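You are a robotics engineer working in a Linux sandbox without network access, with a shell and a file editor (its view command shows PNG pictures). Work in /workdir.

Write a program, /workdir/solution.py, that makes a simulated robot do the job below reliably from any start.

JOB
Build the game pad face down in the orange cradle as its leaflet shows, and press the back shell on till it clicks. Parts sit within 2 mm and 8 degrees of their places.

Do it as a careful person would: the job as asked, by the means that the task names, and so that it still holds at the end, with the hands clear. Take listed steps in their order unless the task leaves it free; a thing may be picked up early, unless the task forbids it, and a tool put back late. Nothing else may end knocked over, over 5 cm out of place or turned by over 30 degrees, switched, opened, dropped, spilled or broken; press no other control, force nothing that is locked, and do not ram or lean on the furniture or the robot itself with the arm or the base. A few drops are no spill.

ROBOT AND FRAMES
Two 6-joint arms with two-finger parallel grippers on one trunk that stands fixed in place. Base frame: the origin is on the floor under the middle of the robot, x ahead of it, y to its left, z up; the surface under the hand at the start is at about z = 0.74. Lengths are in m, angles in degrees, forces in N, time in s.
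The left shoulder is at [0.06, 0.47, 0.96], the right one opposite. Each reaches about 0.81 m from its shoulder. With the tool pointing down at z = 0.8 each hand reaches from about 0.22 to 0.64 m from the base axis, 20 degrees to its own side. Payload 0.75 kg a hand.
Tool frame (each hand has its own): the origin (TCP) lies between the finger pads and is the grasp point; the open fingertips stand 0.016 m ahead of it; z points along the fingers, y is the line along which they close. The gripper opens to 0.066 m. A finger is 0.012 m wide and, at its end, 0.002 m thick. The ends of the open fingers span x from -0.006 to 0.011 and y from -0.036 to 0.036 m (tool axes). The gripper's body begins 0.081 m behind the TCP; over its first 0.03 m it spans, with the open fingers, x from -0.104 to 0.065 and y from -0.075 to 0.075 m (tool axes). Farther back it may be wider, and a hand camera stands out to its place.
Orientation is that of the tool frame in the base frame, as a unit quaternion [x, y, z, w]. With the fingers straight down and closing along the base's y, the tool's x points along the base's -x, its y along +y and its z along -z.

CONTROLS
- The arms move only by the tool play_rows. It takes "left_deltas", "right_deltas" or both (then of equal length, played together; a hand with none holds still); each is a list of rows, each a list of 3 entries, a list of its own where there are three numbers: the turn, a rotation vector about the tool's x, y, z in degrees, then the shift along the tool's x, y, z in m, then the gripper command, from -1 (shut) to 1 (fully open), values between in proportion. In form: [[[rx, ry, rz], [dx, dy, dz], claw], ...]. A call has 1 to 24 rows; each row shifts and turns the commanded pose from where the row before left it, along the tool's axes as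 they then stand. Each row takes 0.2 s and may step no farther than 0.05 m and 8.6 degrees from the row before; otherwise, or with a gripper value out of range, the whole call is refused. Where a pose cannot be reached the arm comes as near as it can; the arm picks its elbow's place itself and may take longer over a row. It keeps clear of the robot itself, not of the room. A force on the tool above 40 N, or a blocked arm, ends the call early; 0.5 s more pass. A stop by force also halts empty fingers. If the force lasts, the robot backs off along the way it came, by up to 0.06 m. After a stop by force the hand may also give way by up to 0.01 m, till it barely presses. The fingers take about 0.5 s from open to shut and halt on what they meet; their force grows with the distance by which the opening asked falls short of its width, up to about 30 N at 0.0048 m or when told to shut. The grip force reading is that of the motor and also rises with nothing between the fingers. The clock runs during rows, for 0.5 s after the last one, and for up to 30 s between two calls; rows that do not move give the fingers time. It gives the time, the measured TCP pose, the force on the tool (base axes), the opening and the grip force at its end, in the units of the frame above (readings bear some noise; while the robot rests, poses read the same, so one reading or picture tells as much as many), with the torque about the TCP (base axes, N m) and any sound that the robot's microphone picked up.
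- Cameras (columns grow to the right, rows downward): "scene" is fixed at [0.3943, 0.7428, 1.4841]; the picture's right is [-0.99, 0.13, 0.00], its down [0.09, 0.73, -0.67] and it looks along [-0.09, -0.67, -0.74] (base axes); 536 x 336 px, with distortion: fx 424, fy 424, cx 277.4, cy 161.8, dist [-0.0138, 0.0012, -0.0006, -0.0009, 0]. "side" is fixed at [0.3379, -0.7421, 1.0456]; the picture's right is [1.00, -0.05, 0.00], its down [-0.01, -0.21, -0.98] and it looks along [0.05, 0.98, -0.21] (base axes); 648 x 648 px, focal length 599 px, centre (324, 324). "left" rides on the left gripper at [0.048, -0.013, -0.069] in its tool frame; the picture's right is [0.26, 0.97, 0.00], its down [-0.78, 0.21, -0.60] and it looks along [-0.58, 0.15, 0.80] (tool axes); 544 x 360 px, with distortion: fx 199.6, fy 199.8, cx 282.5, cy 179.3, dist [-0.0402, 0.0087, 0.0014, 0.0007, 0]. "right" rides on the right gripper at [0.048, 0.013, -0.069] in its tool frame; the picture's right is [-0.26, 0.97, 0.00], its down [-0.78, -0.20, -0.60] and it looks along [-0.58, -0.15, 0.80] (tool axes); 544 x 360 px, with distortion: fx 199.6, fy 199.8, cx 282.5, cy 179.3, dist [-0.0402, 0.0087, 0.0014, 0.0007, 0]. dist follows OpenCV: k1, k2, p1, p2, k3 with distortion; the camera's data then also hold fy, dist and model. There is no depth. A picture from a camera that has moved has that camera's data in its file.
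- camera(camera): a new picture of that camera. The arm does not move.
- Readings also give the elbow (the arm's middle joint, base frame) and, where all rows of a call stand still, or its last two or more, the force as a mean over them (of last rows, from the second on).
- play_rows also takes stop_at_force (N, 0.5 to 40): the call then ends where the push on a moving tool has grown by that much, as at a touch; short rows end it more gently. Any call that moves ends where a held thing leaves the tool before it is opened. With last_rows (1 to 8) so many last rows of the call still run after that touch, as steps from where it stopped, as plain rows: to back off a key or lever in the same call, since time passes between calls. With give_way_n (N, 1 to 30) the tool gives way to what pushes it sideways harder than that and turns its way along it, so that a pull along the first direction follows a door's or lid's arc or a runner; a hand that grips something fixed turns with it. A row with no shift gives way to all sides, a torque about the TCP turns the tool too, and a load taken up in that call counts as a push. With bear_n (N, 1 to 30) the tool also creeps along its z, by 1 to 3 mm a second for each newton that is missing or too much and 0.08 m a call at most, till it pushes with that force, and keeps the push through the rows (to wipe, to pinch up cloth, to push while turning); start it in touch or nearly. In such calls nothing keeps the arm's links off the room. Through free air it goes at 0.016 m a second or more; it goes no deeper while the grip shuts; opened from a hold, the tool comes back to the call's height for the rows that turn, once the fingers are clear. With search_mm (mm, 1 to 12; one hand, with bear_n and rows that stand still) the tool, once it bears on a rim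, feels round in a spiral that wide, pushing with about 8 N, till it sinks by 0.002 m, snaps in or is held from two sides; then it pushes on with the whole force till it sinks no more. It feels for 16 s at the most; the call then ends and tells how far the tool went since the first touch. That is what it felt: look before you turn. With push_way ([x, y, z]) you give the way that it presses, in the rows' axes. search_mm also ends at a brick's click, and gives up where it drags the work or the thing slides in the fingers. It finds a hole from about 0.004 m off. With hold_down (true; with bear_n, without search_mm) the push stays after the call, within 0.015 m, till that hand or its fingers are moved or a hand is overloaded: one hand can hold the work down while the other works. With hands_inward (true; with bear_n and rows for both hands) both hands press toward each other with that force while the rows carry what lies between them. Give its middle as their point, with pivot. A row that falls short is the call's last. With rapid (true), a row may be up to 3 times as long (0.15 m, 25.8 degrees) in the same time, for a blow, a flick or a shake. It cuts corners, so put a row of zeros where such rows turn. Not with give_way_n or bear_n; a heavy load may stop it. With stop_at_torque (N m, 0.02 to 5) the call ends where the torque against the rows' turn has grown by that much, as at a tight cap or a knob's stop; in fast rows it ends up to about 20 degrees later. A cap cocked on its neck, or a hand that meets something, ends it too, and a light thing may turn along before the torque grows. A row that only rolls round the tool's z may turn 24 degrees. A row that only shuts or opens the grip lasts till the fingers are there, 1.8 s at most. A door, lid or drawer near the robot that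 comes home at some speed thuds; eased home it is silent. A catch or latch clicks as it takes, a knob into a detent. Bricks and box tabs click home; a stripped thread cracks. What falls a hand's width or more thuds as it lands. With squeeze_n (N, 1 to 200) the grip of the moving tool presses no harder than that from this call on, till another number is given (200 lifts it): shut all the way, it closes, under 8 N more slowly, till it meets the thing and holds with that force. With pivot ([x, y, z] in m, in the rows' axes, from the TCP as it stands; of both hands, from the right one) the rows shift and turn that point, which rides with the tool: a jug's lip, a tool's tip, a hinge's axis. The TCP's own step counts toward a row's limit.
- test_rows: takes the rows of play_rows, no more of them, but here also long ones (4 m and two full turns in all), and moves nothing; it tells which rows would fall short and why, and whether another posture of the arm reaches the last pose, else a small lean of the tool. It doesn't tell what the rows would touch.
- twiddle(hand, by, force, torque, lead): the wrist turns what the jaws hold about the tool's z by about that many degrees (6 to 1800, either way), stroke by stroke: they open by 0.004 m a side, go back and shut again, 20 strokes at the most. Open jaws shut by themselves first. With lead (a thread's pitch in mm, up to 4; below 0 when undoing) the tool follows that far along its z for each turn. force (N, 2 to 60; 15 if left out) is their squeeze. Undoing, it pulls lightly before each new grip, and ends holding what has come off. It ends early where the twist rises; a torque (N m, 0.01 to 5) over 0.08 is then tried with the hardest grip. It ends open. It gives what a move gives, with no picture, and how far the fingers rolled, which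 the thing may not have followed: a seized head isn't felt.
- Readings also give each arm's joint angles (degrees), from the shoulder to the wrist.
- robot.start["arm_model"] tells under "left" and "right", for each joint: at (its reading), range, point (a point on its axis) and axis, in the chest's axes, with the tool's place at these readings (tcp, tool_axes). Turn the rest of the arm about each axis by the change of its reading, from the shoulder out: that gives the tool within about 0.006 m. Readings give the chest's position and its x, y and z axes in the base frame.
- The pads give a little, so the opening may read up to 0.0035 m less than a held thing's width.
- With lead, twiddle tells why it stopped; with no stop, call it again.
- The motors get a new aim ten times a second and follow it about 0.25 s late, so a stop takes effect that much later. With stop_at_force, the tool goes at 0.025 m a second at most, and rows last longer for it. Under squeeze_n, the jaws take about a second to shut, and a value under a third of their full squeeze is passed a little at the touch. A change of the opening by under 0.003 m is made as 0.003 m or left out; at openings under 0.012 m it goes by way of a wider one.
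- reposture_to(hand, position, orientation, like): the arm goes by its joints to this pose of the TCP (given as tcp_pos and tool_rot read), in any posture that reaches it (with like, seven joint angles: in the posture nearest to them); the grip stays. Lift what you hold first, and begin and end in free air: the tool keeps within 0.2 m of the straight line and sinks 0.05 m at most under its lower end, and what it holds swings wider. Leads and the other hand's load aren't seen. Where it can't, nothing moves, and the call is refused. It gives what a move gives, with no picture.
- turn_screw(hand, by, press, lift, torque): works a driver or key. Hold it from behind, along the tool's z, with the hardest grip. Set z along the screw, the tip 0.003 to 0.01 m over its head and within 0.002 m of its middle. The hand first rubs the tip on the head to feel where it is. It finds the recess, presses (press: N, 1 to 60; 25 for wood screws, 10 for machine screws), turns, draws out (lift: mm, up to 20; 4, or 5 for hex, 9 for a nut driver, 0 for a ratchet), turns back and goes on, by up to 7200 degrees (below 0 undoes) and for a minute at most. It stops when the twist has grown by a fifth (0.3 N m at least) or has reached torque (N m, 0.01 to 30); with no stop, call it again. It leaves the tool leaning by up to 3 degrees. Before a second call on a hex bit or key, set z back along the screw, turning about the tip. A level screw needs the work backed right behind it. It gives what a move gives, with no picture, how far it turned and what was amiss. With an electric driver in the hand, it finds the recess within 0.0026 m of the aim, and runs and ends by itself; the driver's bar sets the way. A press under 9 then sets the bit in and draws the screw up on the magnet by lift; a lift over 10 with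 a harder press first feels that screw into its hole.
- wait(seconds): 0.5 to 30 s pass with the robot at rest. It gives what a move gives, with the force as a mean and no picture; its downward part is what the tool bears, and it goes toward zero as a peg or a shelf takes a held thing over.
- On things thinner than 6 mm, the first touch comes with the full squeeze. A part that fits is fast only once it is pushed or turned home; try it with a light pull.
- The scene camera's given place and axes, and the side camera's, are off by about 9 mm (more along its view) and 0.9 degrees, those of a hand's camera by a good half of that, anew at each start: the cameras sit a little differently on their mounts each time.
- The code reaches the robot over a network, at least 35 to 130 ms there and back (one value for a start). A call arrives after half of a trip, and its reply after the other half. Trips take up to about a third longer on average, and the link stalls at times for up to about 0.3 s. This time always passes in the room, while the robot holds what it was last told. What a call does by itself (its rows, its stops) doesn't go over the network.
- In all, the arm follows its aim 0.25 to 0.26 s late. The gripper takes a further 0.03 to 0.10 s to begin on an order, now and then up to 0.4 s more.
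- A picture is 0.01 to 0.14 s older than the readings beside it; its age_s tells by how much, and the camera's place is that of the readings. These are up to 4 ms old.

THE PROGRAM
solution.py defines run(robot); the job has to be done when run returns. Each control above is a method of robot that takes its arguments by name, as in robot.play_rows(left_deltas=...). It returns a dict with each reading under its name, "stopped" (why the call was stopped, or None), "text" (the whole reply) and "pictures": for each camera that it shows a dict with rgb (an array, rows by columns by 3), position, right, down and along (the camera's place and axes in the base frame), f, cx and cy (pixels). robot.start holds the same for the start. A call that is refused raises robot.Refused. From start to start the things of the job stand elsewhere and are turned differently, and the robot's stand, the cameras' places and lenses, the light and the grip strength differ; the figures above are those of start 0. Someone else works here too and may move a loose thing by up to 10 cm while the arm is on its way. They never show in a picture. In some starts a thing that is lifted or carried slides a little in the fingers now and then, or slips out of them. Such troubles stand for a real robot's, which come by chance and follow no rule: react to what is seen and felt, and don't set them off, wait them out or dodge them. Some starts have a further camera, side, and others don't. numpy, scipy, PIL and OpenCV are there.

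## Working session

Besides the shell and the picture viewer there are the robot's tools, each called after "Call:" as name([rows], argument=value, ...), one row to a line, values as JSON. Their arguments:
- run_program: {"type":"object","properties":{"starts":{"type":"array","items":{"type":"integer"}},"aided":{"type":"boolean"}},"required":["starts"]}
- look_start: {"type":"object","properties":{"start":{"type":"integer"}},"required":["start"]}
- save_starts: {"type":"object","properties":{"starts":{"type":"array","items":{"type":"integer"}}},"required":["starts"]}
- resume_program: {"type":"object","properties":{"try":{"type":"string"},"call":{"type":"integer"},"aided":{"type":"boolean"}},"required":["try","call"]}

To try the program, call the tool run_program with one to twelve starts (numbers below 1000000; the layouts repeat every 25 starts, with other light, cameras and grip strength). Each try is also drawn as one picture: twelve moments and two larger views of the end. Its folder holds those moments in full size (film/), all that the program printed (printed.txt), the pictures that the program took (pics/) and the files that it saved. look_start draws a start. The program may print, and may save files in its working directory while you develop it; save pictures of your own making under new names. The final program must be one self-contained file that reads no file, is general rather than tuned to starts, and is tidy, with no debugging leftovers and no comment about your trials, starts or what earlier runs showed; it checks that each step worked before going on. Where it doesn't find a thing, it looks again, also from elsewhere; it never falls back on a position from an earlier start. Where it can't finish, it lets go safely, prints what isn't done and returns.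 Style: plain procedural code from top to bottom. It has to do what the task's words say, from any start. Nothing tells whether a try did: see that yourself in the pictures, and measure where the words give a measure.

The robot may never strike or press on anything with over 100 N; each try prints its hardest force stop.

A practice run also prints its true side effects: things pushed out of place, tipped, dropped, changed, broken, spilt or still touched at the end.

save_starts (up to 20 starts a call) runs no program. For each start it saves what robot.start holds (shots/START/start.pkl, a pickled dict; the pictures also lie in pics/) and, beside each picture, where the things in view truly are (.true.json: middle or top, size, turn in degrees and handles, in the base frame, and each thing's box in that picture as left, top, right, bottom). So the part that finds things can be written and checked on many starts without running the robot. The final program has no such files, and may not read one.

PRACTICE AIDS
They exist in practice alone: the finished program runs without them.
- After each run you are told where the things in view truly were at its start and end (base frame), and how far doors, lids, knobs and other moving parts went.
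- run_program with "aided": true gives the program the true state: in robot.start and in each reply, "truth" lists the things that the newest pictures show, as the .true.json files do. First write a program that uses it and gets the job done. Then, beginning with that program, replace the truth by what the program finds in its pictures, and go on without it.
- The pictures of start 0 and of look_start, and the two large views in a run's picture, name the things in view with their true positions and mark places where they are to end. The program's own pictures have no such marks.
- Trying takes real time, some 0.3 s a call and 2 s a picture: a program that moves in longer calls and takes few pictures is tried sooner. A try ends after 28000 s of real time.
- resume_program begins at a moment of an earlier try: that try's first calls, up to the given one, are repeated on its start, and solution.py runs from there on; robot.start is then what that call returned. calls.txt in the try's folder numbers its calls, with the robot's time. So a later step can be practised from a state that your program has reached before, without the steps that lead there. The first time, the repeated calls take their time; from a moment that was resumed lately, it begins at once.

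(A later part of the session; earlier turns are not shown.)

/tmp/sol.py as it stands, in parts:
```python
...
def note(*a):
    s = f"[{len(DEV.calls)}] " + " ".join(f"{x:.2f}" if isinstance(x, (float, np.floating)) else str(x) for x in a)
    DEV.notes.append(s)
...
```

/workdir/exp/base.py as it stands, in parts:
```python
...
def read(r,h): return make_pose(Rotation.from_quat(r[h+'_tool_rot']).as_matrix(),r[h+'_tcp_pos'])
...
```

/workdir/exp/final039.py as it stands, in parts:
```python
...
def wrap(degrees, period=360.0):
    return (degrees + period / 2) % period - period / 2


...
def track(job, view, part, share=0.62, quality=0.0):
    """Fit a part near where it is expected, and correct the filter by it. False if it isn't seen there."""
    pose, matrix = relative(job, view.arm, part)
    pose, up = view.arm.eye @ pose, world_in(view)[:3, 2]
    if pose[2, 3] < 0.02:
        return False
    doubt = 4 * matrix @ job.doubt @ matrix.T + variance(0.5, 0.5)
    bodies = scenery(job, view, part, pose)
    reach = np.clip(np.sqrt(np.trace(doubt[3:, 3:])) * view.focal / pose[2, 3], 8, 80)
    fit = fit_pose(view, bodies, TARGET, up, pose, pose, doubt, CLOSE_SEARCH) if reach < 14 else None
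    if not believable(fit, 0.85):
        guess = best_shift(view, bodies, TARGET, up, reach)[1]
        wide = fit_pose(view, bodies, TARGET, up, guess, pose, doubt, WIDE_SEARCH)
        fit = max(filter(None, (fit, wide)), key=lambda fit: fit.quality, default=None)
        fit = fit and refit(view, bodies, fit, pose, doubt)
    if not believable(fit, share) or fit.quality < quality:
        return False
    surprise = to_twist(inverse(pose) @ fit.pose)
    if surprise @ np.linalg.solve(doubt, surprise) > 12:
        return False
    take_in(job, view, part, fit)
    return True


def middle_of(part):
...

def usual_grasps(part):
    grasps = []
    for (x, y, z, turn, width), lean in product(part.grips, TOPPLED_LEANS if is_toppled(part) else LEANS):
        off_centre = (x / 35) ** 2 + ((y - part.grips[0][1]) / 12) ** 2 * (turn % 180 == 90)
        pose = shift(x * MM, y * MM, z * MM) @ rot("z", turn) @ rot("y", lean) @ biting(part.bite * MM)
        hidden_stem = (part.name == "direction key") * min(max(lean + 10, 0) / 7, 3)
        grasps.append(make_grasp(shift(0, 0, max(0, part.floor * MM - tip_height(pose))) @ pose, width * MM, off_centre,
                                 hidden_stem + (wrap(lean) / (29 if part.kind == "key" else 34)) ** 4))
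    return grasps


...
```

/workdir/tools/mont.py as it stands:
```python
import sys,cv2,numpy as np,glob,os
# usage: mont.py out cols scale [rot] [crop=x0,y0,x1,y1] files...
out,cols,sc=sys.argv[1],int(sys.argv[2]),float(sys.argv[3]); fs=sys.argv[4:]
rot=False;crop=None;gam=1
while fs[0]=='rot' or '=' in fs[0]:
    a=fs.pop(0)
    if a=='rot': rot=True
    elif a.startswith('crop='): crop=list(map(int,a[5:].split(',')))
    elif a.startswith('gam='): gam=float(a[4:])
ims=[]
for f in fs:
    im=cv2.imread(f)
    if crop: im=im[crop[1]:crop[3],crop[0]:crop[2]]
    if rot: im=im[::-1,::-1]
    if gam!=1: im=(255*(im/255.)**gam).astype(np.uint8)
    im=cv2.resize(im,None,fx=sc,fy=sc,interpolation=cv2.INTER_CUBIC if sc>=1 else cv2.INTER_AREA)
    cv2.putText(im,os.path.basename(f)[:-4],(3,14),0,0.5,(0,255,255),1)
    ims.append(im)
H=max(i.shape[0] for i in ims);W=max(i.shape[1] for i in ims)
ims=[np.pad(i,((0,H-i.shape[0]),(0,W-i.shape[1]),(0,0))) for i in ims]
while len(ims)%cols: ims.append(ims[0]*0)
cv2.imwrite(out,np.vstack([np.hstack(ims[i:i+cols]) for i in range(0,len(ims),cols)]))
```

```bash
cd /workdir && for s in 445 441; do echo "== $s"; awk '/===== menu contact pad/{p=1} p' runs/035_start$s/notes.txt | grep -v "nudge\|track\|  look" | awk '/at gate/{q=1} q' | head -22 | cut -c1-190; done; grep -h -v "play_rows$\|camera$\|reposture_to$" runs/035_start442/calls.txt | head -3; grep -n "class Dropped" -B1 -A3 src/*.py; grep -n "Dropped" src/*.py | cut -c1-170
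```

```text
== 445
[356] at gate [ 0.1  -0.11 -0.12  0.66  0.12  6.89] TRUE [509, -14, 770] y-90 t1
[357]    lower [ 0.02  0.14 -0.09  0.56  0.35  4.14] [-6.8, -6.2, 4.7]
[358]    rub [-0.12 -0.28 -0.31  2.08 -1.03  2.69] [4.9, 3.3, -2.1]
[359]    lower [-0.16 -0.13  0.2   0.35  0.38  1.41] [-9.3, -9.9, 6.0]
[364] RESULT menu contact pad False [ 5.08  0.69 -0.31 -0.08  0.58  2.31] TRUE [510, -15, 767] y-90 t7
[366] RESULT menu contact pad False [ 5.25  0.54 -0.15 -0.06  0.31  1.97] TRUE [510, -15, 767] y-90 t7
[368] REVIEW False ['white button']
[370] RESULT front shell False [ 4.87  0.06 -0.34  0.44  2.05  3.68] TRUE [515, -15, 766] y-90 t6
[372] RESULT front shell False [ 5.78 -0.28 -0.52  0.62  2.58  3.97] TRUE [515, -15, 766] y-90 t6
[372] plan front shell right w58.0 g8 c0.3 lean 27 tilt 6 cost 1.94 spot None q [ 38.  54.  62.  24.  45. -67.]
[374] plan front shell right w58.0 g8 c0.3 lean 27 tilt 6 cost 1.81 spot None q [ 38.  54.  62.  25.  45. -67.]
[378] closed 57.00 of 58.00 force 22.40 [-1.6, -0.9, 0.7]
[386] at gate [ 0.21  0.29 -0.06 -0.6   0.82 10.98] TRUE [514, -15, 773] y-90 t1
[387]    lower [ 0.3   0.12 -0.32 -0.36  1.42  4.54] [-2.1, -1.8, 1.0]
[388]    lower [ 0.2   0.15 -0.05 -0.87  0.58  3.36] [-4.1, -4.4, 2.5]
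[389]    lower [-0.02 -0.11  0.09 -0.76  0.48  0.89] [-0.3, 0.9, 1.6]
[394] RESULT front shell True [ 0.29 -0.18 -0.03 -0.24  0.18  0.49] TRUE [513, -15, 763] y-90 t0
[396] REVIEW True ['white button', 'purple button']
[400] RESULT purple button unseen TRUE [502, 22, 763] y-10 t34
[402] RESULT white button True [ 0.13 -0.14 -0.04 -0.03  0.08  0.58] TRUE [503, 40, 755] y-163 t0
[410] LOCATE purple button 2.31 [-1488, -1506, -2030, -1991] tilt 31 [-37.   -10.88  12.94]
[410] plan purple button left w15.0 g8 c0.0 lean 19 tilt 31 cost 4.40 spot None q [ -43.   62.   41.   -8.   67. -164.]
== 441
[251] at gate [-0.35 -0.    0.2   0.21 -1.16  6.96] TRUE [507, -116, 771] y-89 t1
[252]    lower [-0.13  0.22  0.35 -0.65 -0.12  4.59] [-4.5, -2.2, 4.6]
[253]    rub [-0.11 -0.07 -0.26  1.35 -1.49  4.85] [1.7, 1.9, -1.2]
[254]    rub [-0.12  0.13  0.12  1.33 -1.93  4.6 ] [2.9, 0.5, -1.3]
[255]    rub [-0.22  0.05 -0.36  0.21 -1.35  2.44] [-2.7, -3.1, 0.7]
[256]    lower [-0.23 -0.08 -0.14 -0.02 -0.45  0.75] [-6.1, -2.9, 2.9]
[261] RESULT menu contact pad True [ 0.74  0.18  0.09 -0.02  0.04  0.47] TRUE [508, -115, 765] y-90 t1
[263] REVIEW True ['orange button']
[267] RESULT orange button unseen TRUE [525, -59, 763] y-85 t43
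[275] LOCATE orange button 2.56 [-2133, -2165, -2888, -2896] tilt 39 [-56.01  12.05  12.21]
[275] plan orange button right w15.0 g4 c3.0 lean 54 tilt 39 cost 10.70 spot (array([ 0.41, -0.08]), 0) q [43. 58. 50. -5. 58. 22.]
[278] plan orange button right w15.0 g4 c3.0 lean 54 tilt 39 cost 10.48 spot (array([ 0.41, -0.08]), 0) q [43. 58. 49. -5. 59. 21.]
[283] closed 13.70 of 15.00 force 33.60 [0.0, 1.2, 3.8]
[288] put down at 0.79 TRUE [411, -81, 748] y-145 t1
[291] plan orange button right w15.0 g8 c0.0 lean 19 tilt 0 cost 1.01 spot None q [ 55.  47.  76. -23.  58.  98.]
[293]   recognise orange button s0.96 q0.76 n74 t0.01 d0.15 [ 0.14  0.04 -0.64  0.18  0.91  0.64]
[293]   recognise orange button s0.43 q0.14 n51 t0.02 d0.15 [ 0.02  3.46  0.61 -0.    0.12 -0.8 ]
[293]   recognise orange button s0.44 q0.21 n48 t0.02 d0.15 [ 0.   -8.33 -1.46  0.34  0.18 -0.86]
[293]   recognise orange button s0.29 q0.11 n41 t0.01 d0.15 [ 0.01 -9.92 -1.74  0.55  0.15 -0.4 ]
[293]   recognise orange button s0.37 q0.12 n38 t0.03 d0.15 [ 0.01  1.73  0.31 -1.42 -0.03  0.16]
[293]   recognise orange button s0.39 q0.20 n43 t0.02 d0.15 [ 0.01 10.25  1.82 -1.26 -0.14  1.07]
[293]   recognise orange button s0.29 q0.11 n40 t0.01 d0.15 [ 0.02 23.06  4.07 -2.61 -0.18  0.64]
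src/g_moving.py-60-
src/g_moving.py:61:class Dropped(Exception):
src/g_moving.py-62-    """The held part has slipped out of the fingers."""
src/g_moving.py-63-
src/g_moving.py-64-
src/g_moving.py:61:class Dropped(Exception):
src/g_moving.py:100:        raise Dropped
src/i_job.py:453:    except Dropped:
```

```bash
cd /workdir && python - <<'EOF'
import re
def sub(path, old, new):
    t = open(path).read(); assert t.count(old) == 1, (path, old, t.count(old)); open(path, "w").write(t.replace(old, new))
sub("src/h_plan.py", """/ 7, 3)
        grasps.append(""", """/ 7, 3)
        at_wall = 8 * (part.kind == "pad" and turn % 180 == 0)
        grasps.append(""")
sub("src/h_plan.py", "hidden_stem + (wrap(lean)", "hidden_stem + at_wall + (wrap(lean)")
sub("src/h_plan.py", """def usual_grasps(part):
""", '''def usual_grasps(part):
    """Holds from above. For seating, those cost more that hide a key's stem or open against the shell's wall."""
''')
sub("src/i_job.py", """    except Dropped:
""", """    except Dropped:
        print("The", part.name, "has slipped out of the fingers.")
""")
sub("src/i_job.py", """            return True
    if not part.sure:
        note("RESULT\"""", """            return True
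    print("The", part.name, "is not seen lying in its seat.")
    if not part.sure:
        note("RESULT\"""")
EOF
python tools/build.py final && diff exp/final039.py solution.py; awk 'length>120' solution.py | wc -l; python -c "import ast;ast.parse(open('solution.py').read())"; cp -r src exp/src044; cp solution.py exp/final044.py
```

```text
2098 lines
1386a1387
>     """Holds from above. For seating, those cost more that hide a key's stem or open against the shell's wall."""
1391a1393
>         at_wall = 8 * (part.kind == "pad" and turn % 180 == 0)
1393c1395
<                                  hidden_stem + (wrap(lean) / (29 if part.kind == "key" else 34)) ** 4))
---
>                                  hidden_stem + at_wall + (wrap(lean) / (29 if part.kind == "key" else 34)) ** 4))
1919a1922
>     print("The", part.name, "is not seen lying in its seat.")
2002a2006
>         print("The", part.name, "has slipped out of the fingers.")
0
```

Call:
run_program(starts=[623,620,624,603,608,610,613,600,601,602,604,605], aided=false)

```text
start 623: the program ran to its end; ended at 614 s after 448 calls; force stops 0; side effects: none; picture: runs/044_start623/film.png
truly, at the start (base frame, m): front shell middle [0.464, 0.294, 0.752], turned -13.0 degrees; direction key middle [0.302, 0.226, 0.747], turned 103.0 degrees; pad button middle [0.49, -0.217, 0.747], turned -141.0 degrees; pad button middle [0.577, -0.032, 0.747], turned 84.0 degrees; pad button middle [0.516, -0.122, 0.747], turned -94.0 degrees; pad button middle [0.587, 0.107, 0.747], turned 174.0 degrees; menu key middle [0.548, 0.11, 0.747], turned -7.0 degrees; menu key middle [0.348, 0.041, 0.747], turned -114.0 degrees; direction contact pad middle [0.366, 0.201, 0.742], turned -110.0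 degrees; button contact pad middle [0.349, 0.093, 0.747], turned -89.0 degrees; menu contact pad middle [0.311, -0.011, 0.748], turned -104.0 degrees; pad circuit board middle [0.314, -0.155, 0.753], turned -93.0 degrees; back shell middle [0.41, -0.045, 0.748], turned -90.0 degrees; pink cloth middle [0.516, 0.433, 0.759], its own corners [[0.488, 0.394, 0.741], [0.443, 0.465, 0.76], [0.446, 0.407, 0.757], [0.647, 0.369, 0.757]], 23% lying open; clock oscillator middle [0.465, -0.325, 0.751], turned -90.0 degrees; program chip middle [0.52, -0.325, 0.749], turned -90.0 degrees
truly, at the end (base frame, m): front shell middle [0.513, -0.015, 0.763], turned -90.0 degrees; direction key middle [0.513, -0.061, 0.755], turned 0.0 degrees; pad button middle [0.523, 0.039, 0.755], turned 8.0 degrees; pad button middle [0.523, 0.02, 0.755], turned 88.0 degrees; pad button middle [0.503, 0.039, 0.755], turned -132.0 degrees; pad button middle [0.503, 0.019, 0.755], turned 167.0 degrees; menu key middle [0.502, -0.006, 0.755], turned -90.0 degrees; menu key middle [0.502, -0.025, 0.755], turned -90.0 degrees; direction contact pad middle [0.513, -0.061, 0.765], turned 90.0 degrees; button contact pad middle [0.513, 0.03, 0.765], turned -90.0 degrees; menu contact pad middle [0.508, -0.015, 0.765], turned -90.0 degrees; pad circuit board middle [0.513, -0.015, 0.772], turned -90.0 degrees; back shell middle [0.513, -0.015, 0.774], turned -90.0 degrees; memory module middle [0.41, -0.485, 0.757], turned -90.0 degrees; relay middle [0.465, -0.39, 0.758], turned -90.0 degrees; memory module middle [0.465, -0.485, 0.757], turned -90.0 degrees
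The game pad is built and its back shell has clicked home.

start 620: the program ran to its end; ended at 643 s after 452 calls; force stops 0; side effects: none; picture: runs/044_start620/film.png
truly, at the start (base frame, m): front shell middle [0.405, 0.075, 0.752], turned -82.0 degrees; direction key middle [0.609, -0.013, 0.747], turned 116.0 degrees; pad button middle [0.36, -0.17, 0.747], turned 151.0 degrees; pad button middle [0.588, -0.166, 0.747], turned -76.0 degrees; pad button middle [0.59, 0.146, 0.747], turned 145.0 degrees; pad button middle [0.561, -0.215, 0.747], turned -72.0 degrees; menu key middle [0.61, 0.186, 0.747], turned -107.0 degrees; menu key middle [0.427, 0.274, 0.747], turned -78.0 degrees; direction contact pad middle [0.401, 0.22, 0.742], turned -65.0 degrees; button contact pad middle [0.299, 0.077, 0.748], turned -93.0 degrees; menu contact pad middle [0.33, 0.019, 0.749], turned -99.0 degrees; pad circuit board middle [0.298, -0.14, 0.751], turned -98.0 degrees; back shell middle [0.413, -0.12, 0.748], turned -90.0 degrees; clock oscillator middle [0.465, -0.325, 0.751], turned -90.0 degrees; pink cloth middle [0.516, 0.433, 0.759], its own corners [[0.488, 0.394, 0.741], [0.443, 0.465, 0.76], [0.446, 0.407, 0.757], [0.647, 0.369, 0.757]], 23% lying open
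truly, at the end (base frame, m): front shell middle [0.513, -0.015, 0.763], turned -90.0 degrees; direction key middle [0.513, -0.06, 0.755], turned -90.0 degrees; pad button middle [0.523, 0.04, 0.755], turned -102.0 degrees; pad button middle [0.523, 0.019, 0.755], turned -22.0 degrees; pad button middle [0.503, 0.04, 0.755], turned 113.0 degrees; pad button middle [0.503, 0.019, 0.755], turned -37.0 degrees; menu key middle [0.502, -0.006, 0.755], turned -90.0 degrees; menu key middle [0.502, -0.025, 0.755], turned -90.0 degrees; direction contact pad middle [0.513, -0.06, 0.765], turned -90.0 degrees; button contact pad middle [0.512, 0.03, 0.765], turned 90.0 degrees; menu contact pad middle [0.507, -0.015, 0.765], turned -90.0 degrees; pad circuit board middle [0.513, -0.015, 0.772], turned -90.0 degrees; back shell middle [0.513, -0.015, 0.774], turned -90.0 degrees; memory module middle [0.41, -0.485, 0.757], turned -90.0 degrees; relay middle [0.465, -0.39, 0.758], turned -90.0 degrees; memory module middle [0.465, -0.485, 0.757], turned -90.0 degrees
The game pad is built and its back shell has clicked home.

start 624: the program ran to its end; ended at 702 s after 510 calls; force stops 0; side effects: none; picture: runs/044_start624/film.png
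truly, at the start (base frame, m): front shell middle [0.426, 0.033, 0.752], turned -96.0 degrees; direction key middle [0.54, 0.101, 0.747], turned 2.0 degrees; pad button middle [0.6, -0.168, 0.747], turned 75.0 degrees; pad button middle [0.542, -0.192, 0.747], turned -171.0 degrees; pad button middle [0.598, -0.029, 0.747], turned -54.0 degrees; pad button middle [0.614, 0.02, 0.747], turned -74.0 degrees; menu key middle [0.552, 0.22, 0.747], turned 107.0 degrees; menu key middle [0.465, 0.142, 0.747], turned 171.0 degrees; direction contact pad middle [0.318, 0.082, 0.748], turned -101.0 degrees; button contact pad middle [0.334, 0.018, 0.75], turned -103.0 degrees; menu contact pad middle [0.32, -0.054, 0.75], turned -100.0 degrees; pad circuit board middle [0.328, -0.2, 0.753], turned -79.0 degrees; back shell middle [0.414, -0.177, 0.748], turned -90.0 degrees; clock oscillator middle [0.465, -0.375, 0.751], turned -90.0 degrees; program chip middle [0.52, -0.375, 0.749], turned -90.0 degrees; pink cloth middle [0.516, 0.383, 0.759], its own corners [[0.488, 0.344, 0.741], [0.443, 0.415, 0.76], [0.446, 0.357, 0.757], [0.647, 0.319, 0.757]], 23% lying open
truly, at the end (base frame, m): front shell middle [0.513, -0.065, 0.763], turned -90.0 degrees; direction key middle [0.513, -0.11, 0.755], turned 0.0 degrees; pad button middle [0.522, -0.01, 0.755], turned 133.0 degrees; pad button middle [0.523, -0.03, 0.755], turned -101.0 degrees; pad button middle [0.502, -0.01, 0.755], turned -18.0 degrees; pad button middle [0.503, -0.03, 0.755], turned -61.0 degrees; menu key middle [0.501, -0.075, 0.755], turned -90.0 degrees; menu key middle [0.501, -0.056, 0.755], turned 90.0 degrees; direction contact pad middle [0.513, -0.11, 0.765], turned -90.0 degrees; button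 contact pad middle [0.513, -0.02, 0.765], turned -90.0 degrees; menu contact pad middle [0.507, -0.065, 0.765], turned -91.0 degrees; pad circuit board middle [0.512, -0.065, 0.772], turned -90.0 degrees; back shell middle [0.513, -0.065, 0.774], turned 90.0 degrees; contact cleaner can middle [0.333, 0.615, 0.792], turned -90.0 degrees; clock oscillator middle [0.465, -0.375, 0.751], turned -90.0 degrees; pink cloth middle [0.516, 0.383, 0.759], its own corners [[0.488, 0.344, 0.741], [0.443, 0.415, 0.76], [0.446, 0.357, 0.757], [0.647, 0.319, 0.757]], 23% lying open
The back shell is not seen lying in its seat.
The game pad is built and its back shell has clicked home.

start 603: the program ran to its end; ended at 629 s after 472 calls; force stops 0; side effects: none; picture: runs/044_start603/film.png
truly, at the start (base frame, m): front shell middle [0.437, 0.163, 0.752], turned -103.0 degrees; direction key middle [0.592, -0.025, 0.747], turned 121.0 degrees; pad button middle [0.28, 0.04, 0.747], turned 29.0 degrees; pad button middle [0.445, -0.175, 0.747], turned -163.0 degrees; pad button middle [0.612, 0.033, 0.747], turned 21.0 degrees; pad button middle [0.59, 0.114, 0.747], turned -19.0 degrees; menu key middle [0.563, -0.112, 0.747], turned 34.0 degrees; menu key middle [0.536, 0.183, 0.747], turned -168.0 degrees; direction contact pad middle [0.301, 0.25, 0.742], turned -77.0 degrees; button contact pad middle [0.335, 0.178, 0.748], turned -105.0 degrees; menu contact pad middle [0.336, 0.071, 0.748], turned -96.0 degrees; pad circuit board middle [0.311, -0.062, 0.753], turned -88.0 degrees; back shell middle [0.401, -0.061, 0.748], turned -84.0 degrees; clock oscillator middle [0.465, -0.275, 0.751], turned -90.0 degrees; program chip middle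 [0.52, -0.275, 0.749], turned -90.0 degrees; relay middle [0.465, -0.34, 0.758], turned -90.0 degrees
truly, at the end (base frame, m): front shell middle [0.513, 0.035, 0.763], turned -90.0 degrees; direction key middle [0.512, -0.01, 0.755], turned 90.0 degrees; pad button middle [0.523, 0.091, 0.755], turned 5.0 degrees; pad button middle [0.523, 0.071, 0.755], turned -168.0 degrees; pad button middle [0.503, 0.09, 0.755], turned -51.0 degrees; pad button middle [0.502, 0.07, 0.755], turned -45.0 degrees; menu key middle [0.502, 0.045, 0.755], turned 89.0 degrees; menu key middle [0.501, 0.026, 0.755], turned -90.0 degrees; direction contact pad middle [0.513, -0.01, 0.765], turned 90.0 degrees; button contact pad middle [0.512, 0.081, 0.765], turned -90.0 degrees; menu contact pad middle [0.508, 0.036, 0.765], turned -90.0 degrees; pad circuit board middle [0.512, 0.035, 0.772], turned -90.0 degrees; back shell middle [0.513, 0.035, 0.774], turned -90.0 degrees; memory module middle [0.41, -0.435, 0.757], turned -90.0 degrees; memory module middle [0.465, -0.435, 0.757], turned -90.0 degrees; relay middle [0.465, -0.34, 0.758], turned -90.0 degrees
The game pad is built and its back shell has clicked home.

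start 608: the program ran to its end; ended at 510 s after 409 calls; force stops 0; side effects: none; picture: runs/044_start608/film.png
truly, at the start (base frame, m): front shell middle [0.357, 0.136, 0.752], turned -90.0 degrees; direction key middle [0.225, 0.027, 0.747], turned -83.0 degrees; pad button middle [0.411, -0.103, 0.747], turned -120.0 degrees; pad button middle [0.49, 0.279, 0.747], turned -167.0 degrees; pad button middle [0.433, -0.179, 0.747], turned 5.0 degrees; pad button middle [0.545, -0.111, 0.747], turned -160.0 degrees; menu key middle [0.469, -0.096, 0.747], turned 31.0 degrees; menu key middle [0.505, 0.165, 0.747], turned -179.0 degrees; direction contact pad middle [0.311, 0.294, 0.742], turned -118.0 degrees; button contact pad middle [0.263, 0.14, 0.749], turned -94.0 degrees; menu contact pad middle [0.278, 0.07, 0.749], turned -96.0 degrees; pad circuit board middle [0.281, -0.08, 0.753], turned -91.0 degrees; back shell middle [0.353, -0.065, 0.748], turned -90.0 degrees; pink cloth middle [0.466, 0.483, 0.759], its own corners [[0.438, 0.444, 0.741], [0.393, 0.515, 0.76], [0.396, 0.457, 0.757], [0.597, 0.419, 0.757]], 23% lying open; clock oscillator middle [0.415, -0.275, 0.751], turned -90.0 degrees; program chip middle [0.47, -0.275, 0.749], turned -90.0 degrees
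truly, at the end (base frame, m): front shell middle [0.463, 0.035, 0.763], turned -90.0 degrees; direction key middle [0.463, -0.01, 0.755], turned 90.0 degrees; pad button middle [0.473, 0.09, 0.755], turned -112.0 degrees; pad button middle [0.472, 0.07, 0.755], turned -168.0 degrees; pad button middle [0.452, 0.091, 0.755], turned 33.0 degrees; pad button middle [0.452, 0.07, 0.755], turned -94.0 degrees; menu key middle [0.452, 0.045, 0.755], turned 90.0 degrees; menu key middle [0.451, 0.026, 0.755], turned 90.0 degrees; direction contact pad middle [0.463, -0.01, 0.765], turned 89.0 degrees; button contact pad middle [0.463, 0.08, 0.765], turned 90.0 degrees; menu contact pad middle [0.458, 0.035, 0.765], turned -90.0 degrees; pad circuit board middle [0.463, 0.035, 0.772], turned -90.0 degrees; back shell middle [0.463, 0.035, 0.774], turned -90.0 degrees; memory module middle [0.36, -0.435, 0.757], turned -90.0 degrees; memory module middle [0.415, -0.435, 0.757], turned -90.0 degrees; relay middle [0.415, -0.34, 0.758], turned -90.0 degrees
The game pad is built and its back shell has clicked home.

start 610: the program ran to its end; ended at 605 s after 449 calls; force stops 0; side effects: none; picture: runs/044_start610/film.png
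truly, at the start (base frame, m): front shell middle [0.365, 0.12, 0.752], turned -84.0 degrees; direction key middle [0.503, 0.241, 0.747], turned 47.0 degrees; pad button middle [0.547, -0.167, 0.747], turned 11.0 degrees; pad button middle [0.473, 0.186, 0.747], turned 175.0 degrees; pad button middle [0.538, -0.095, 0.747], turned -76.0 degrees; pad button middle [0.499, -0.12, 0.747], turned -124.0 degrees; menu key middle [0.56, 0.156, 0.747], turned -169.0 degrees; menu key middle [0.403, 0.353, 0.747], turned 153.0 degrees; direction contact pad middle [0.336, 0.258, 0.742], turned -112.0 degrees; button contact pad middle [0.286, 0.165, 0.742], turned -85.0 degrees; menu contact pad middle [0.255, 0.057, 0.747], turned -93.0 degrees; pad circuit board middle [0.248, -0.063, 0.751], turned -88.0 degrees; back shell middle [0.358, -0.09, 0.748], turned 84.0 degrees; pink cloth middle [0.466, 0.483, 0.759], its own corners [[0.438, 0.444, 0.741], [0.393, 0.515, 0.76], [0.396, 0.457, 0.757], [0.597, 0.419, 0.757]], 23% lying open; clock oscillator middle [0.415, -0.275, 0.751], turned -90.0 degrees; program chip middle [0.47, -0.275, 0.749], turned -90.0 degrees
truly, at the end (base frame, m): front shell middle [0.463, 0.035, 0.763], turned -90.0 degrees; direction key middle [0.463, -0.01, 0.755], turned -90.0 degrees; pad button middle [0.472, 0.09, 0.755], turned 134.0 degrees; pad button middle [0.472, 0.07, 0.755], turned 86.0 degrees; pad button middle [0.452, 0.09, 0.755], turned -48.0 degrees; pad button middle [0.453, 0.071, 0.755], turned -58.0 degrees; menu key middle [0.452, 0.045, 0.755], turned -90.0 degrees; menu key middle [0.452, 0.026, 0.755], turned -90.0 degrees; direction contact pad middle [0.463, -0.01, 0.765], turned 89.0 degrees; button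 contact pad middle [0.463, 0.08, 0.765], turned 91.0 degrees; menu contact pad middle [0.458, 0.036, 0.765], turned -90.0 degrees; pad circuit board middle [0.463, 0.036, 0.772], turned -90.0 degrees; back shell middle [0.463, 0.035, 0.774], turned 90.0 degrees; memory module middle [0.36, -0.435, 0.757], turned -90.0 degrees; memory module middle [0.415, -0.435, 0.757], turned -90.0 degrees; relay middle [0.415, -0.34, 0.758], turned -90.0 degrees
The game pad is built and its back shell has clicked home.

start 613: the program ran to its end; ended at 542 s after 411 calls; force stops 0; side effects: none; picture: runs/044_start613/film.png
truly, at the start (base frame, m): front shell middle [0.355, 0.13, 0.752], turned -79.0 degrees; direction key middle [0.358, 0.373, 0.747], turned -156.0 degrees; pad button middle [0.551, -0.133, 0.747], turned 45.0 degrees; pad button middle [0.54, 0.06, 0.747], turned -138.0 degrees; pad button middle [0.485, 0.223, 0.747], turned -123.0 degrees; pad button middle [0.483, -0.112, 0.747], turned 178.0 degrees; menu key middle [0.426, 0.156, 0.747], turned 35.0 degrees; menu key middle [0.48, 0.278, 0.747], turned 13.0 degrees; direction contact pad middle [0.358, 0.314, 0.742], turned -87.0 degrees; button contact pad middle [0.249, 0.161, 0.742], turned -90.0 degrees; menu contact pad middle [0.272, 0.038, 0.748], turned -80.0 degrees; pad circuit board middle [0.268, -0.093, 0.753], turned -85.0 degrees; back shell middle [0.374, -0.083, 0.748], turned -85.0 degrees; pink cloth middle [0.466, 0.483, 0.759], its own corners [[0.438, 0.445, 0.741], [0.393, 0.515, 0.76], [0.396, 0.458, 0.757], [0.597, 0.42, 0.757]], 23% lying open; clock oscillator middle [0.415, -0.275, 0.751], turned -90.0 degrees; program chip middle [0.47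, -0.275, 0.749], turned -90.0 degrees
truly, at the end (base frame, m): front shell middle [0.463, 0.036, 0.763], turned -90.0 degrees; direction key middle [0.462, -0.009, 0.755], turned -90.0 degrees; pad button middle [0.472, 0.091, 0.755], turned -166.0 degrees; pad button middle [0.473, 0.071, 0.755], turned -153.0 degrees; pad button middle [0.452, 0.091, 0.755], turned -127.0 degrees; pad button middle [0.453, 0.071, 0.755], turned -104.0 degrees; menu key middle [0.451, 0.045, 0.755], turned -90.0 degrees; menu key middle [0.452, 0.026, 0.755], turned 90.0 degrees; direction contact pad middle [0.463, -0.009, 0.765], turned 90.0 degrees; button contact pad middle [0.462, 0.081, 0.765], turned -90.0 degrees; menu contact pad middle [0.458, 0.036, 0.765], turned -91.0 degrees; pad circuit board middle [0.462, 0.036, 0.772], turned -90.0 degrees; back shell middle [0.463, 0.036, 0.774], turned -90.0 degrees; memory module middle [0.36, -0.435, 0.757], turned -90.0 degrees; memory module middle [0.415, -0.435, 0.757], turned -90.0 degrees; relay middle [0.415, -0.34, 0.758], turned -90.0 degrees
The game pad is built and its back shell has clicked home.

start 600: the program ran to its end; ended at 503 s after 378 calls; force stops 0; side effects: none; picture: runs/044_start600/film.png
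truly, at the start (base frame, m): front shell middle [0.373, 0.131, 0.752], turned -89.0 degrees; direction key middle [0.48, 0.375, 0.747], turned 54.0 degrees; pad button middle [0.243, 0.044, 0.747], turned 41.0 degrees; pad button middle [0.535, 0.14, 0.747], turned -109.0 degrees; pad button middle [0.576, -0.074, 0.747], turned 21.0 degrees; pad button middle [0.291, -0.179, 0.747], turned 47.0 degrees; menu key middle [0.542, -0.032, 0.747], turned 83.0 degrees; menu key middle [0.336, 0.267, 0.747], turned 60.0 degrees; direction contact pad middle [0.382, 0.313, 0.742], turned -91.0 degrees; button contact pad middle [0.254, 0.179, 0.748], turned -77.0 degrees; menu contact pad middle [0.304, 0.068, 0.742], turned -69.0 degrees; pad circuit board middle [0.275, -0.066, 0.753], turned -83.0 degrees; back shell middle [0.375, -0.085, 0.748], turned -76.0 degrees; pink cloth middle [0.466, 0.483, 0.759], its own corners [[0.438, 0.444, 0.741], [0.393, 0.515, 0.76], [0.396, 0.457, 0.757], [0.597, 0.419, 0.757]], 23% lying open; clock oscillator middle [0.415, -0.275, 0.751], turned -90.0 degrees; program chip middle [0.47, -0.275, 0.749], turned -90.0 degrees
truly, at the end (base frame, m): front shell middle [0.463, 0.035, 0.763], turned -90.0 degrees; direction key middle [0.462, -0.009, 0.755], turned -90.0 degrees; pad button middle [0.472, 0.09, 0.755], turned -162.0 degrees; pad button middle [0.473, 0.071, 0.755], turned -119.0 degrees; pad button middle [0.452, 0.09, 0.755], turned 82.0 degrees; pad button middle [0.452, 0.07, 0.755], turned -101.0 degrees; menu key middle [0.451, 0.045, 0.755], turned 90.0 degrees; menu key middle [0.451, 0.026, 0.755], turned -90.0 degrees; direction contact pad middle [0.463, -0.01, 0.765], turned 90.0 degrees; button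 contact pad middle [0.462, 0.081, 0.765], turned 90.0 degrees; menu contact pad middle [0.457, 0.036, 0.765], turned -90.0 degrees; pad circuit board middle [0.462, 0.036, 0.772], turned -90.0 degrees; back shell middle [0.463, 0.035, 0.774], turned -90.0 degrees; memory module middle [0.36, -0.435, 0.757], turned -90.0 degrees; memory module middle [0.415, -0.435, 0.757], turned -90.0 degrees; relay middle [0.415, -0.34, 0.758], turned -90.0 degrees
The game pad is built and its back shell has clicked home.

start 601: the program ran to its end; ended at 562 s after 407 calls; force stops 0; side effects: none; picture: runs/044_start601/film.png
truly, at the start (base frame, m): front shell middle [0.358, 0.082, 0.752], turned -96.0 degrees; direction key middle [0.479, 0.237, 0.747], turned -80.0 degrees; pad button middle [0.227, -0.08, 0.747], turned 67.0 degrees; pad button middle [0.455, 0.12, 0.747], turned -156.0 degrees; pad button middle [0.354, -0.24, 0.747], turned 46.0 degrees; pad button middle [0.513, -0.125, 0.747], turned -52.0 degrees; menu key middle [0.323, 0.219, 0.747], turned 103.0 degrees; menu key middle [0.557, 0.007, 0.747], turned 53.0 degrees; direction contact pad middle [0.263, 0.099, 0.75], turned -70.0 degrees; button contact pad middle [0.279, 0.027, 0.75], turned -87.0 degrees; menu contact pad middle [0.247, -0.031, 0.742], turned -111.0 degrees; pad circuit board middle [0.265, -0.186, 0.753], turned -73.0 degrees; back shell middle [0.358, -0.112, 0.748], turned 88.0 degrees; pink cloth middle [0.466, 0.383, 0.759], its own corners [[0.438, 0.344, 0.741], [0.393, 0.415, 0.76], [0.396, 0.357, 0.757], [0.597, 0.319, 0.757]], 23% lying open
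truly, at the end (base frame, m): front shell middle [0.463, -0.065, 0.763], turned -90.0 degrees; direction key middle [0.463, -0.11, 0.755], turned -90.0 degrees; pad button middle [0.473, -0.01, 0.755], turned -13.0 degrees; pad button middle [0.473, -0.03, 0.755], turned -105.0 degrees; pad button middle [0.453, -0.01, 0.755], turned -65.0 degrees; pad button middle [0.453, -0.031, 0.755], turned -49.0 degrees; menu key middle [0.452, -0.075, 0.755], turned -90.0 degrees; menu key middle [0.452, -0.056, 0.755], turned 90.0 degrees; direction contact pad middle [0.463, -0.11, 0.765], turned 90.0 degrees; button contact pad middle [0.463, -0.02, 0.765], turned 89.0 degrees; menu contact pad middle [0.458, -0.066, 0.765], turned -89.0 degrees; pad circuit board middle [0.463, -0.065, 0.772], turned -90.0 degrees; back shell middle [0.463, -0.065, 0.774], turned 90.0 degrees; relay middle [0.415, -0.44, 0.758], turned -90.0 degrees; memory module middle [0.36, -0.535, 0.757], turned -90.0 degrees; clock oscillator middle [0.415, -0.375, 0.751], turned -90.0 degrees
The game pad is built and its back shell has clicked home.

start 602: the program ran to its end; ended at 562 s after 431 calls; force stops 0; side effects: none; picture: runs/044_start602/film.png
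truly, at the start (base frame, m): front shell middle [0.391, 0.059, 0.752], turned -91.0 degrees; direction key middle [0.294, 0.199, 0.747], turned 86.0 degrees; pad button middle [0.283, -0.276, 0.747], turned -124.0 degrees; pad button middle [0.571, -0.028, 0.747], turned 9.0 degrees; pad button middle [0.332, 0.135, 0.747], turned -47.0 degrees; pad button middle [0.547, 0.04, 0.747], turned 56.0 degrees; menu key middle [0.496, 0.182, 0.747], turned -68.0 degrees; menu key middle [0.367, 0.17, 0.747], turned 17.0 degrees; direction contact pad middle [0.278, 0.1, 0.75], turned -80.0 degrees; button contact pad middle [0.261, 0.032, 0.75], turned -102.0 degrees; menu contact pad middle [0.323, 0.041, 0.742], turned -94.0 degrees; pad circuit board middle [0.278, -0.161, 0.753], turned -95.0 degrees; back shell middle [0.362, -0.204, 0.748], turned -85.0 degrees; pink cloth middle [0.466, 0.383, 0.759], its own corners [[0.438, 0.344, 0.741], [0.393, 0.415, 0.76], [0.396, 0.357, 0.757], [0.597, 0.319, 0.757]], 23% lying open; leaflet middle [0.726, 0.039, 0.873], turned -99.0 degrees; clock oscillator middle [0.415, -0.375, 0.751], turned -90.0 degrees
truly, at the end (base frame, m): front shell middle [0.463, -0.065, 0.763], turned -90.0 degrees; direction key middle [0.462, -0.11, 0.755], turned 90.0 degrees; pad button middle [0.473, -0.01, 0.755], turned 137.0 degrees; pad button middle [0.473, -0.03, 0.755], turned 48.0 degrees; pad button middle [0.452, -0.01, 0.755], turned 51.0 degrees; pad button middle [0.453, -0.03, 0.755], turned 47.0 degrees; menu key middle [0.451, -0.075, 0.755], turned -90.0 degrees; menu key middle [0.451, -0.056, 0.755], turned 90.0 degrees; direction contact pad middle [0.462, -0.11, 0.765], turned -90.0 degrees; button contact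 pad middle [0.462, -0.02, 0.765], turned 90.0 degrees; menu contact pad middle [0.457, -0.065, 0.765], turned -90.0 degrees; pad circuit board middle [0.462, -0.065, 0.772], turned -90.0 degrees; back shell middle [0.463, -0.065, 0.774], turned 90.0 degrees; relay middle [0.415, -0.44, 0.758], turned -90.0 degrees; memory module middle [0.36, -0.535, 0.757], turned -90.0 degrees; clock oscillator middle [0.415, -0.375, 0.751], turned -90.0 degrees
The game pad is built and its back shell has clicked home.

start 604: the program ran to its end; ended at 635 s after 452 calls; force stops 0; side effects: none; picture: runs/044_start604/film.png
truly, at the start (base frame, m): front shell middle [0.443, 0.17, 0.752], turned -94.0 degrees; direction key middle [0.614, -0.145, 0.747], turned 80.0 degrees; pad button middle [0.557, -0.231, 0.747], turned -65.0 degrees; pad button middle [0.605, -0.05, 0.747], turned 147.0 degrees; pad button middle [0.39, -0.282, 0.747], turned -73.0 degrees; pad button middle [0.541, 0.094, 0.747], turned -74.0 degrees; menu key middle [0.279, 0.11, 0.747], turned -136.0 degrees; menu key middle [0.628, 0.13, 0.747], turned 43.0 degrees; direction contact pad middle [0.356, 0.125, 0.746], turned -73.0 degrees; button contact pad middle [0.326, 0.035, 0.75], turned -71.0 degrees; menu contact pad middle [0.418, -0.013, 0.742], turned -66.0 degrees; pad circuit board middle [0.305, -0.166, 0.753], turned -97.0 degrees; back shell middle [0.42, -0.14, 0.748], turned -79.0 degrees; clock oscillator middle [0.465, -0.375, 0.751], turned -90.0 degrees; pink cloth middle [0.516, 0.383, 0.759], its own corners [[0.488, 0.344, 0.741], [0.443, 0.415, 0.76], [0.446, 0.357, 0.757], [0.647, 0.319, 0.757]], 23% lying open; program chip middle [0.52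, -0.375, 0.749], turned -90.0 degrees
truly, at the end (base frame, m): front shell middle [0.513, -0.065, 0.763], turned -90.0 degrees; direction key middle [0.513, -0.11, 0.755], turned 0.0 degrees; pad button middle [0.523, -0.011, 0.755], turned -7.0 degrees; pad button middle [0.522, -0.03, 0.755], turned -169.0 degrees; pad button middle [0.503, -0.01, 0.755], turned 69.0 degrees; pad button middle [0.502, -0.031, 0.755], turned -52.0 degrees; menu key middle [0.502, -0.056, 0.755], turned -90.0 degrees; menu key middle [0.501, -0.075, 0.755], turned 90.0 degrees; direction contact pad middle [0.513, -0.111, 0.765], turned 90.0 degrees; button contact pad middle [0.513, -0.021, 0.765], turned -90.0 degrees; menu contact pad middle [0.508, -0.065, 0.765], turned -90.0 degrees; pad circuit board middle [0.512, -0.066, 0.772], turned -90.0 degrees; back shell middle [0.513, -0.065, 0.774], turned -90.0 degrees; contact cleaner can middle [0.333, 0.615, 0.792], turned -90.0 degrees; memory module middle [0.41, -0.535, 0.757], turned -90.0 degrees; relay middle [0.465, -0.44, 0.758], turned -90.0 degrees
The game pad is built and its back shell has clicked home.

start 605: the program ran to its end; ended at 667 s after 486 calls; force stops 0; side effects: none; picture: runs/044_start605/film.png
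truly, at the start (base frame, m): front shell middle [0.408, 0.095, 0.752], turned -88.0 degrees; direction key middle [0.511, 0.219, 0.747], turned 161.0 degrees; pad button middle [0.478, 0.159, 0.747], turned 6.0 degrees; pad button middle [0.347, -0.184, 0.747], turned -23.0 degrees; pad button middle [0.588, -0.01, 0.747], turned 59.0 degrees; pad button middle [0.62, -0.046, 0.747], turned 71.0 degrees; menu key middle [0.346, 0.267, 0.747], turned 76.0 degrees; menu key middle [0.481, 0.277, 0.747], turned 54.0 degrees; direction contact pad middle [0.324, 0.215, 0.749], turned -88.0 degrees; button contact pad middle [0.414, 0.223, 0.742], turned -84.0 degrees; menu contact pad middle [0.321, 0.12, 0.75], turned -64.0 degrees; pad circuit board middle [0.321, -0.061, 0.753], turned -97.0 degrees; back shell middle [0.428, -0.117, 0.748], turned -87.0 degrees; clock oscillator middle [0.465, -0.275, 0.751], turned -90.0 degrees; program chip middle [0.52, -0.275, 0.749], turned -90.0 degrees; relay middle [0.465, -0.34, 0.758], turned -90.0 degrees
truly, at the end (base frame, m): front shell middle [0.513, 0.035, 0.763], turned -90.0 degrees; direction key middle [0.513, -0.01, 0.755], turned 90.0 degrees; pad button middle [0.523, 0.091, 0.755], turned 1.0 degrees; pad button middle [0.523, 0.07, 0.755], turned 99.0 degrees; pad button middle [0.502, 0.09, 0.755], turned 52.0 degrees; pad button middle [0.502, 0.07, 0.755], turned -113.0 degrees; menu key middle [0.501, 0.045, 0.755], turned -90.0 degrees; menu key middle [0.502, 0.026, 0.755], turned -90.0 degrees; direction contact pad middle [0.513, -0.01, 0.765], turned 90.0 degrees; button contact pad middle [0.513, 0.08, 0.765], turned 89.0 degrees; menu contact pad middle [0.508, 0.035, 0.765], turned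 -90.0 degrees; pad circuit board middle [0.512, 0.035, 0.772], turned -90.0 degrees; back shell middle [0.513, 0.035, 0.774], turned -90.0 degrees; memory module middle [0.41, -0.435, 0.757], turned -90.0 degrees; memory module middle [0.465, -0.435, 0.757], turned -90.0 degrees; relay middle [0.465, -0.34, 0.758], turned -90.0 degrees
The game pad is built and its back shell has clicked home.
```

```bash
cd /workdir; P=runs/044_start624/pics; python tools/mont.py /tmp/m624.png 5 0.62 $(ls $P/*.png | tail -30)
```

```text
(no output)
```

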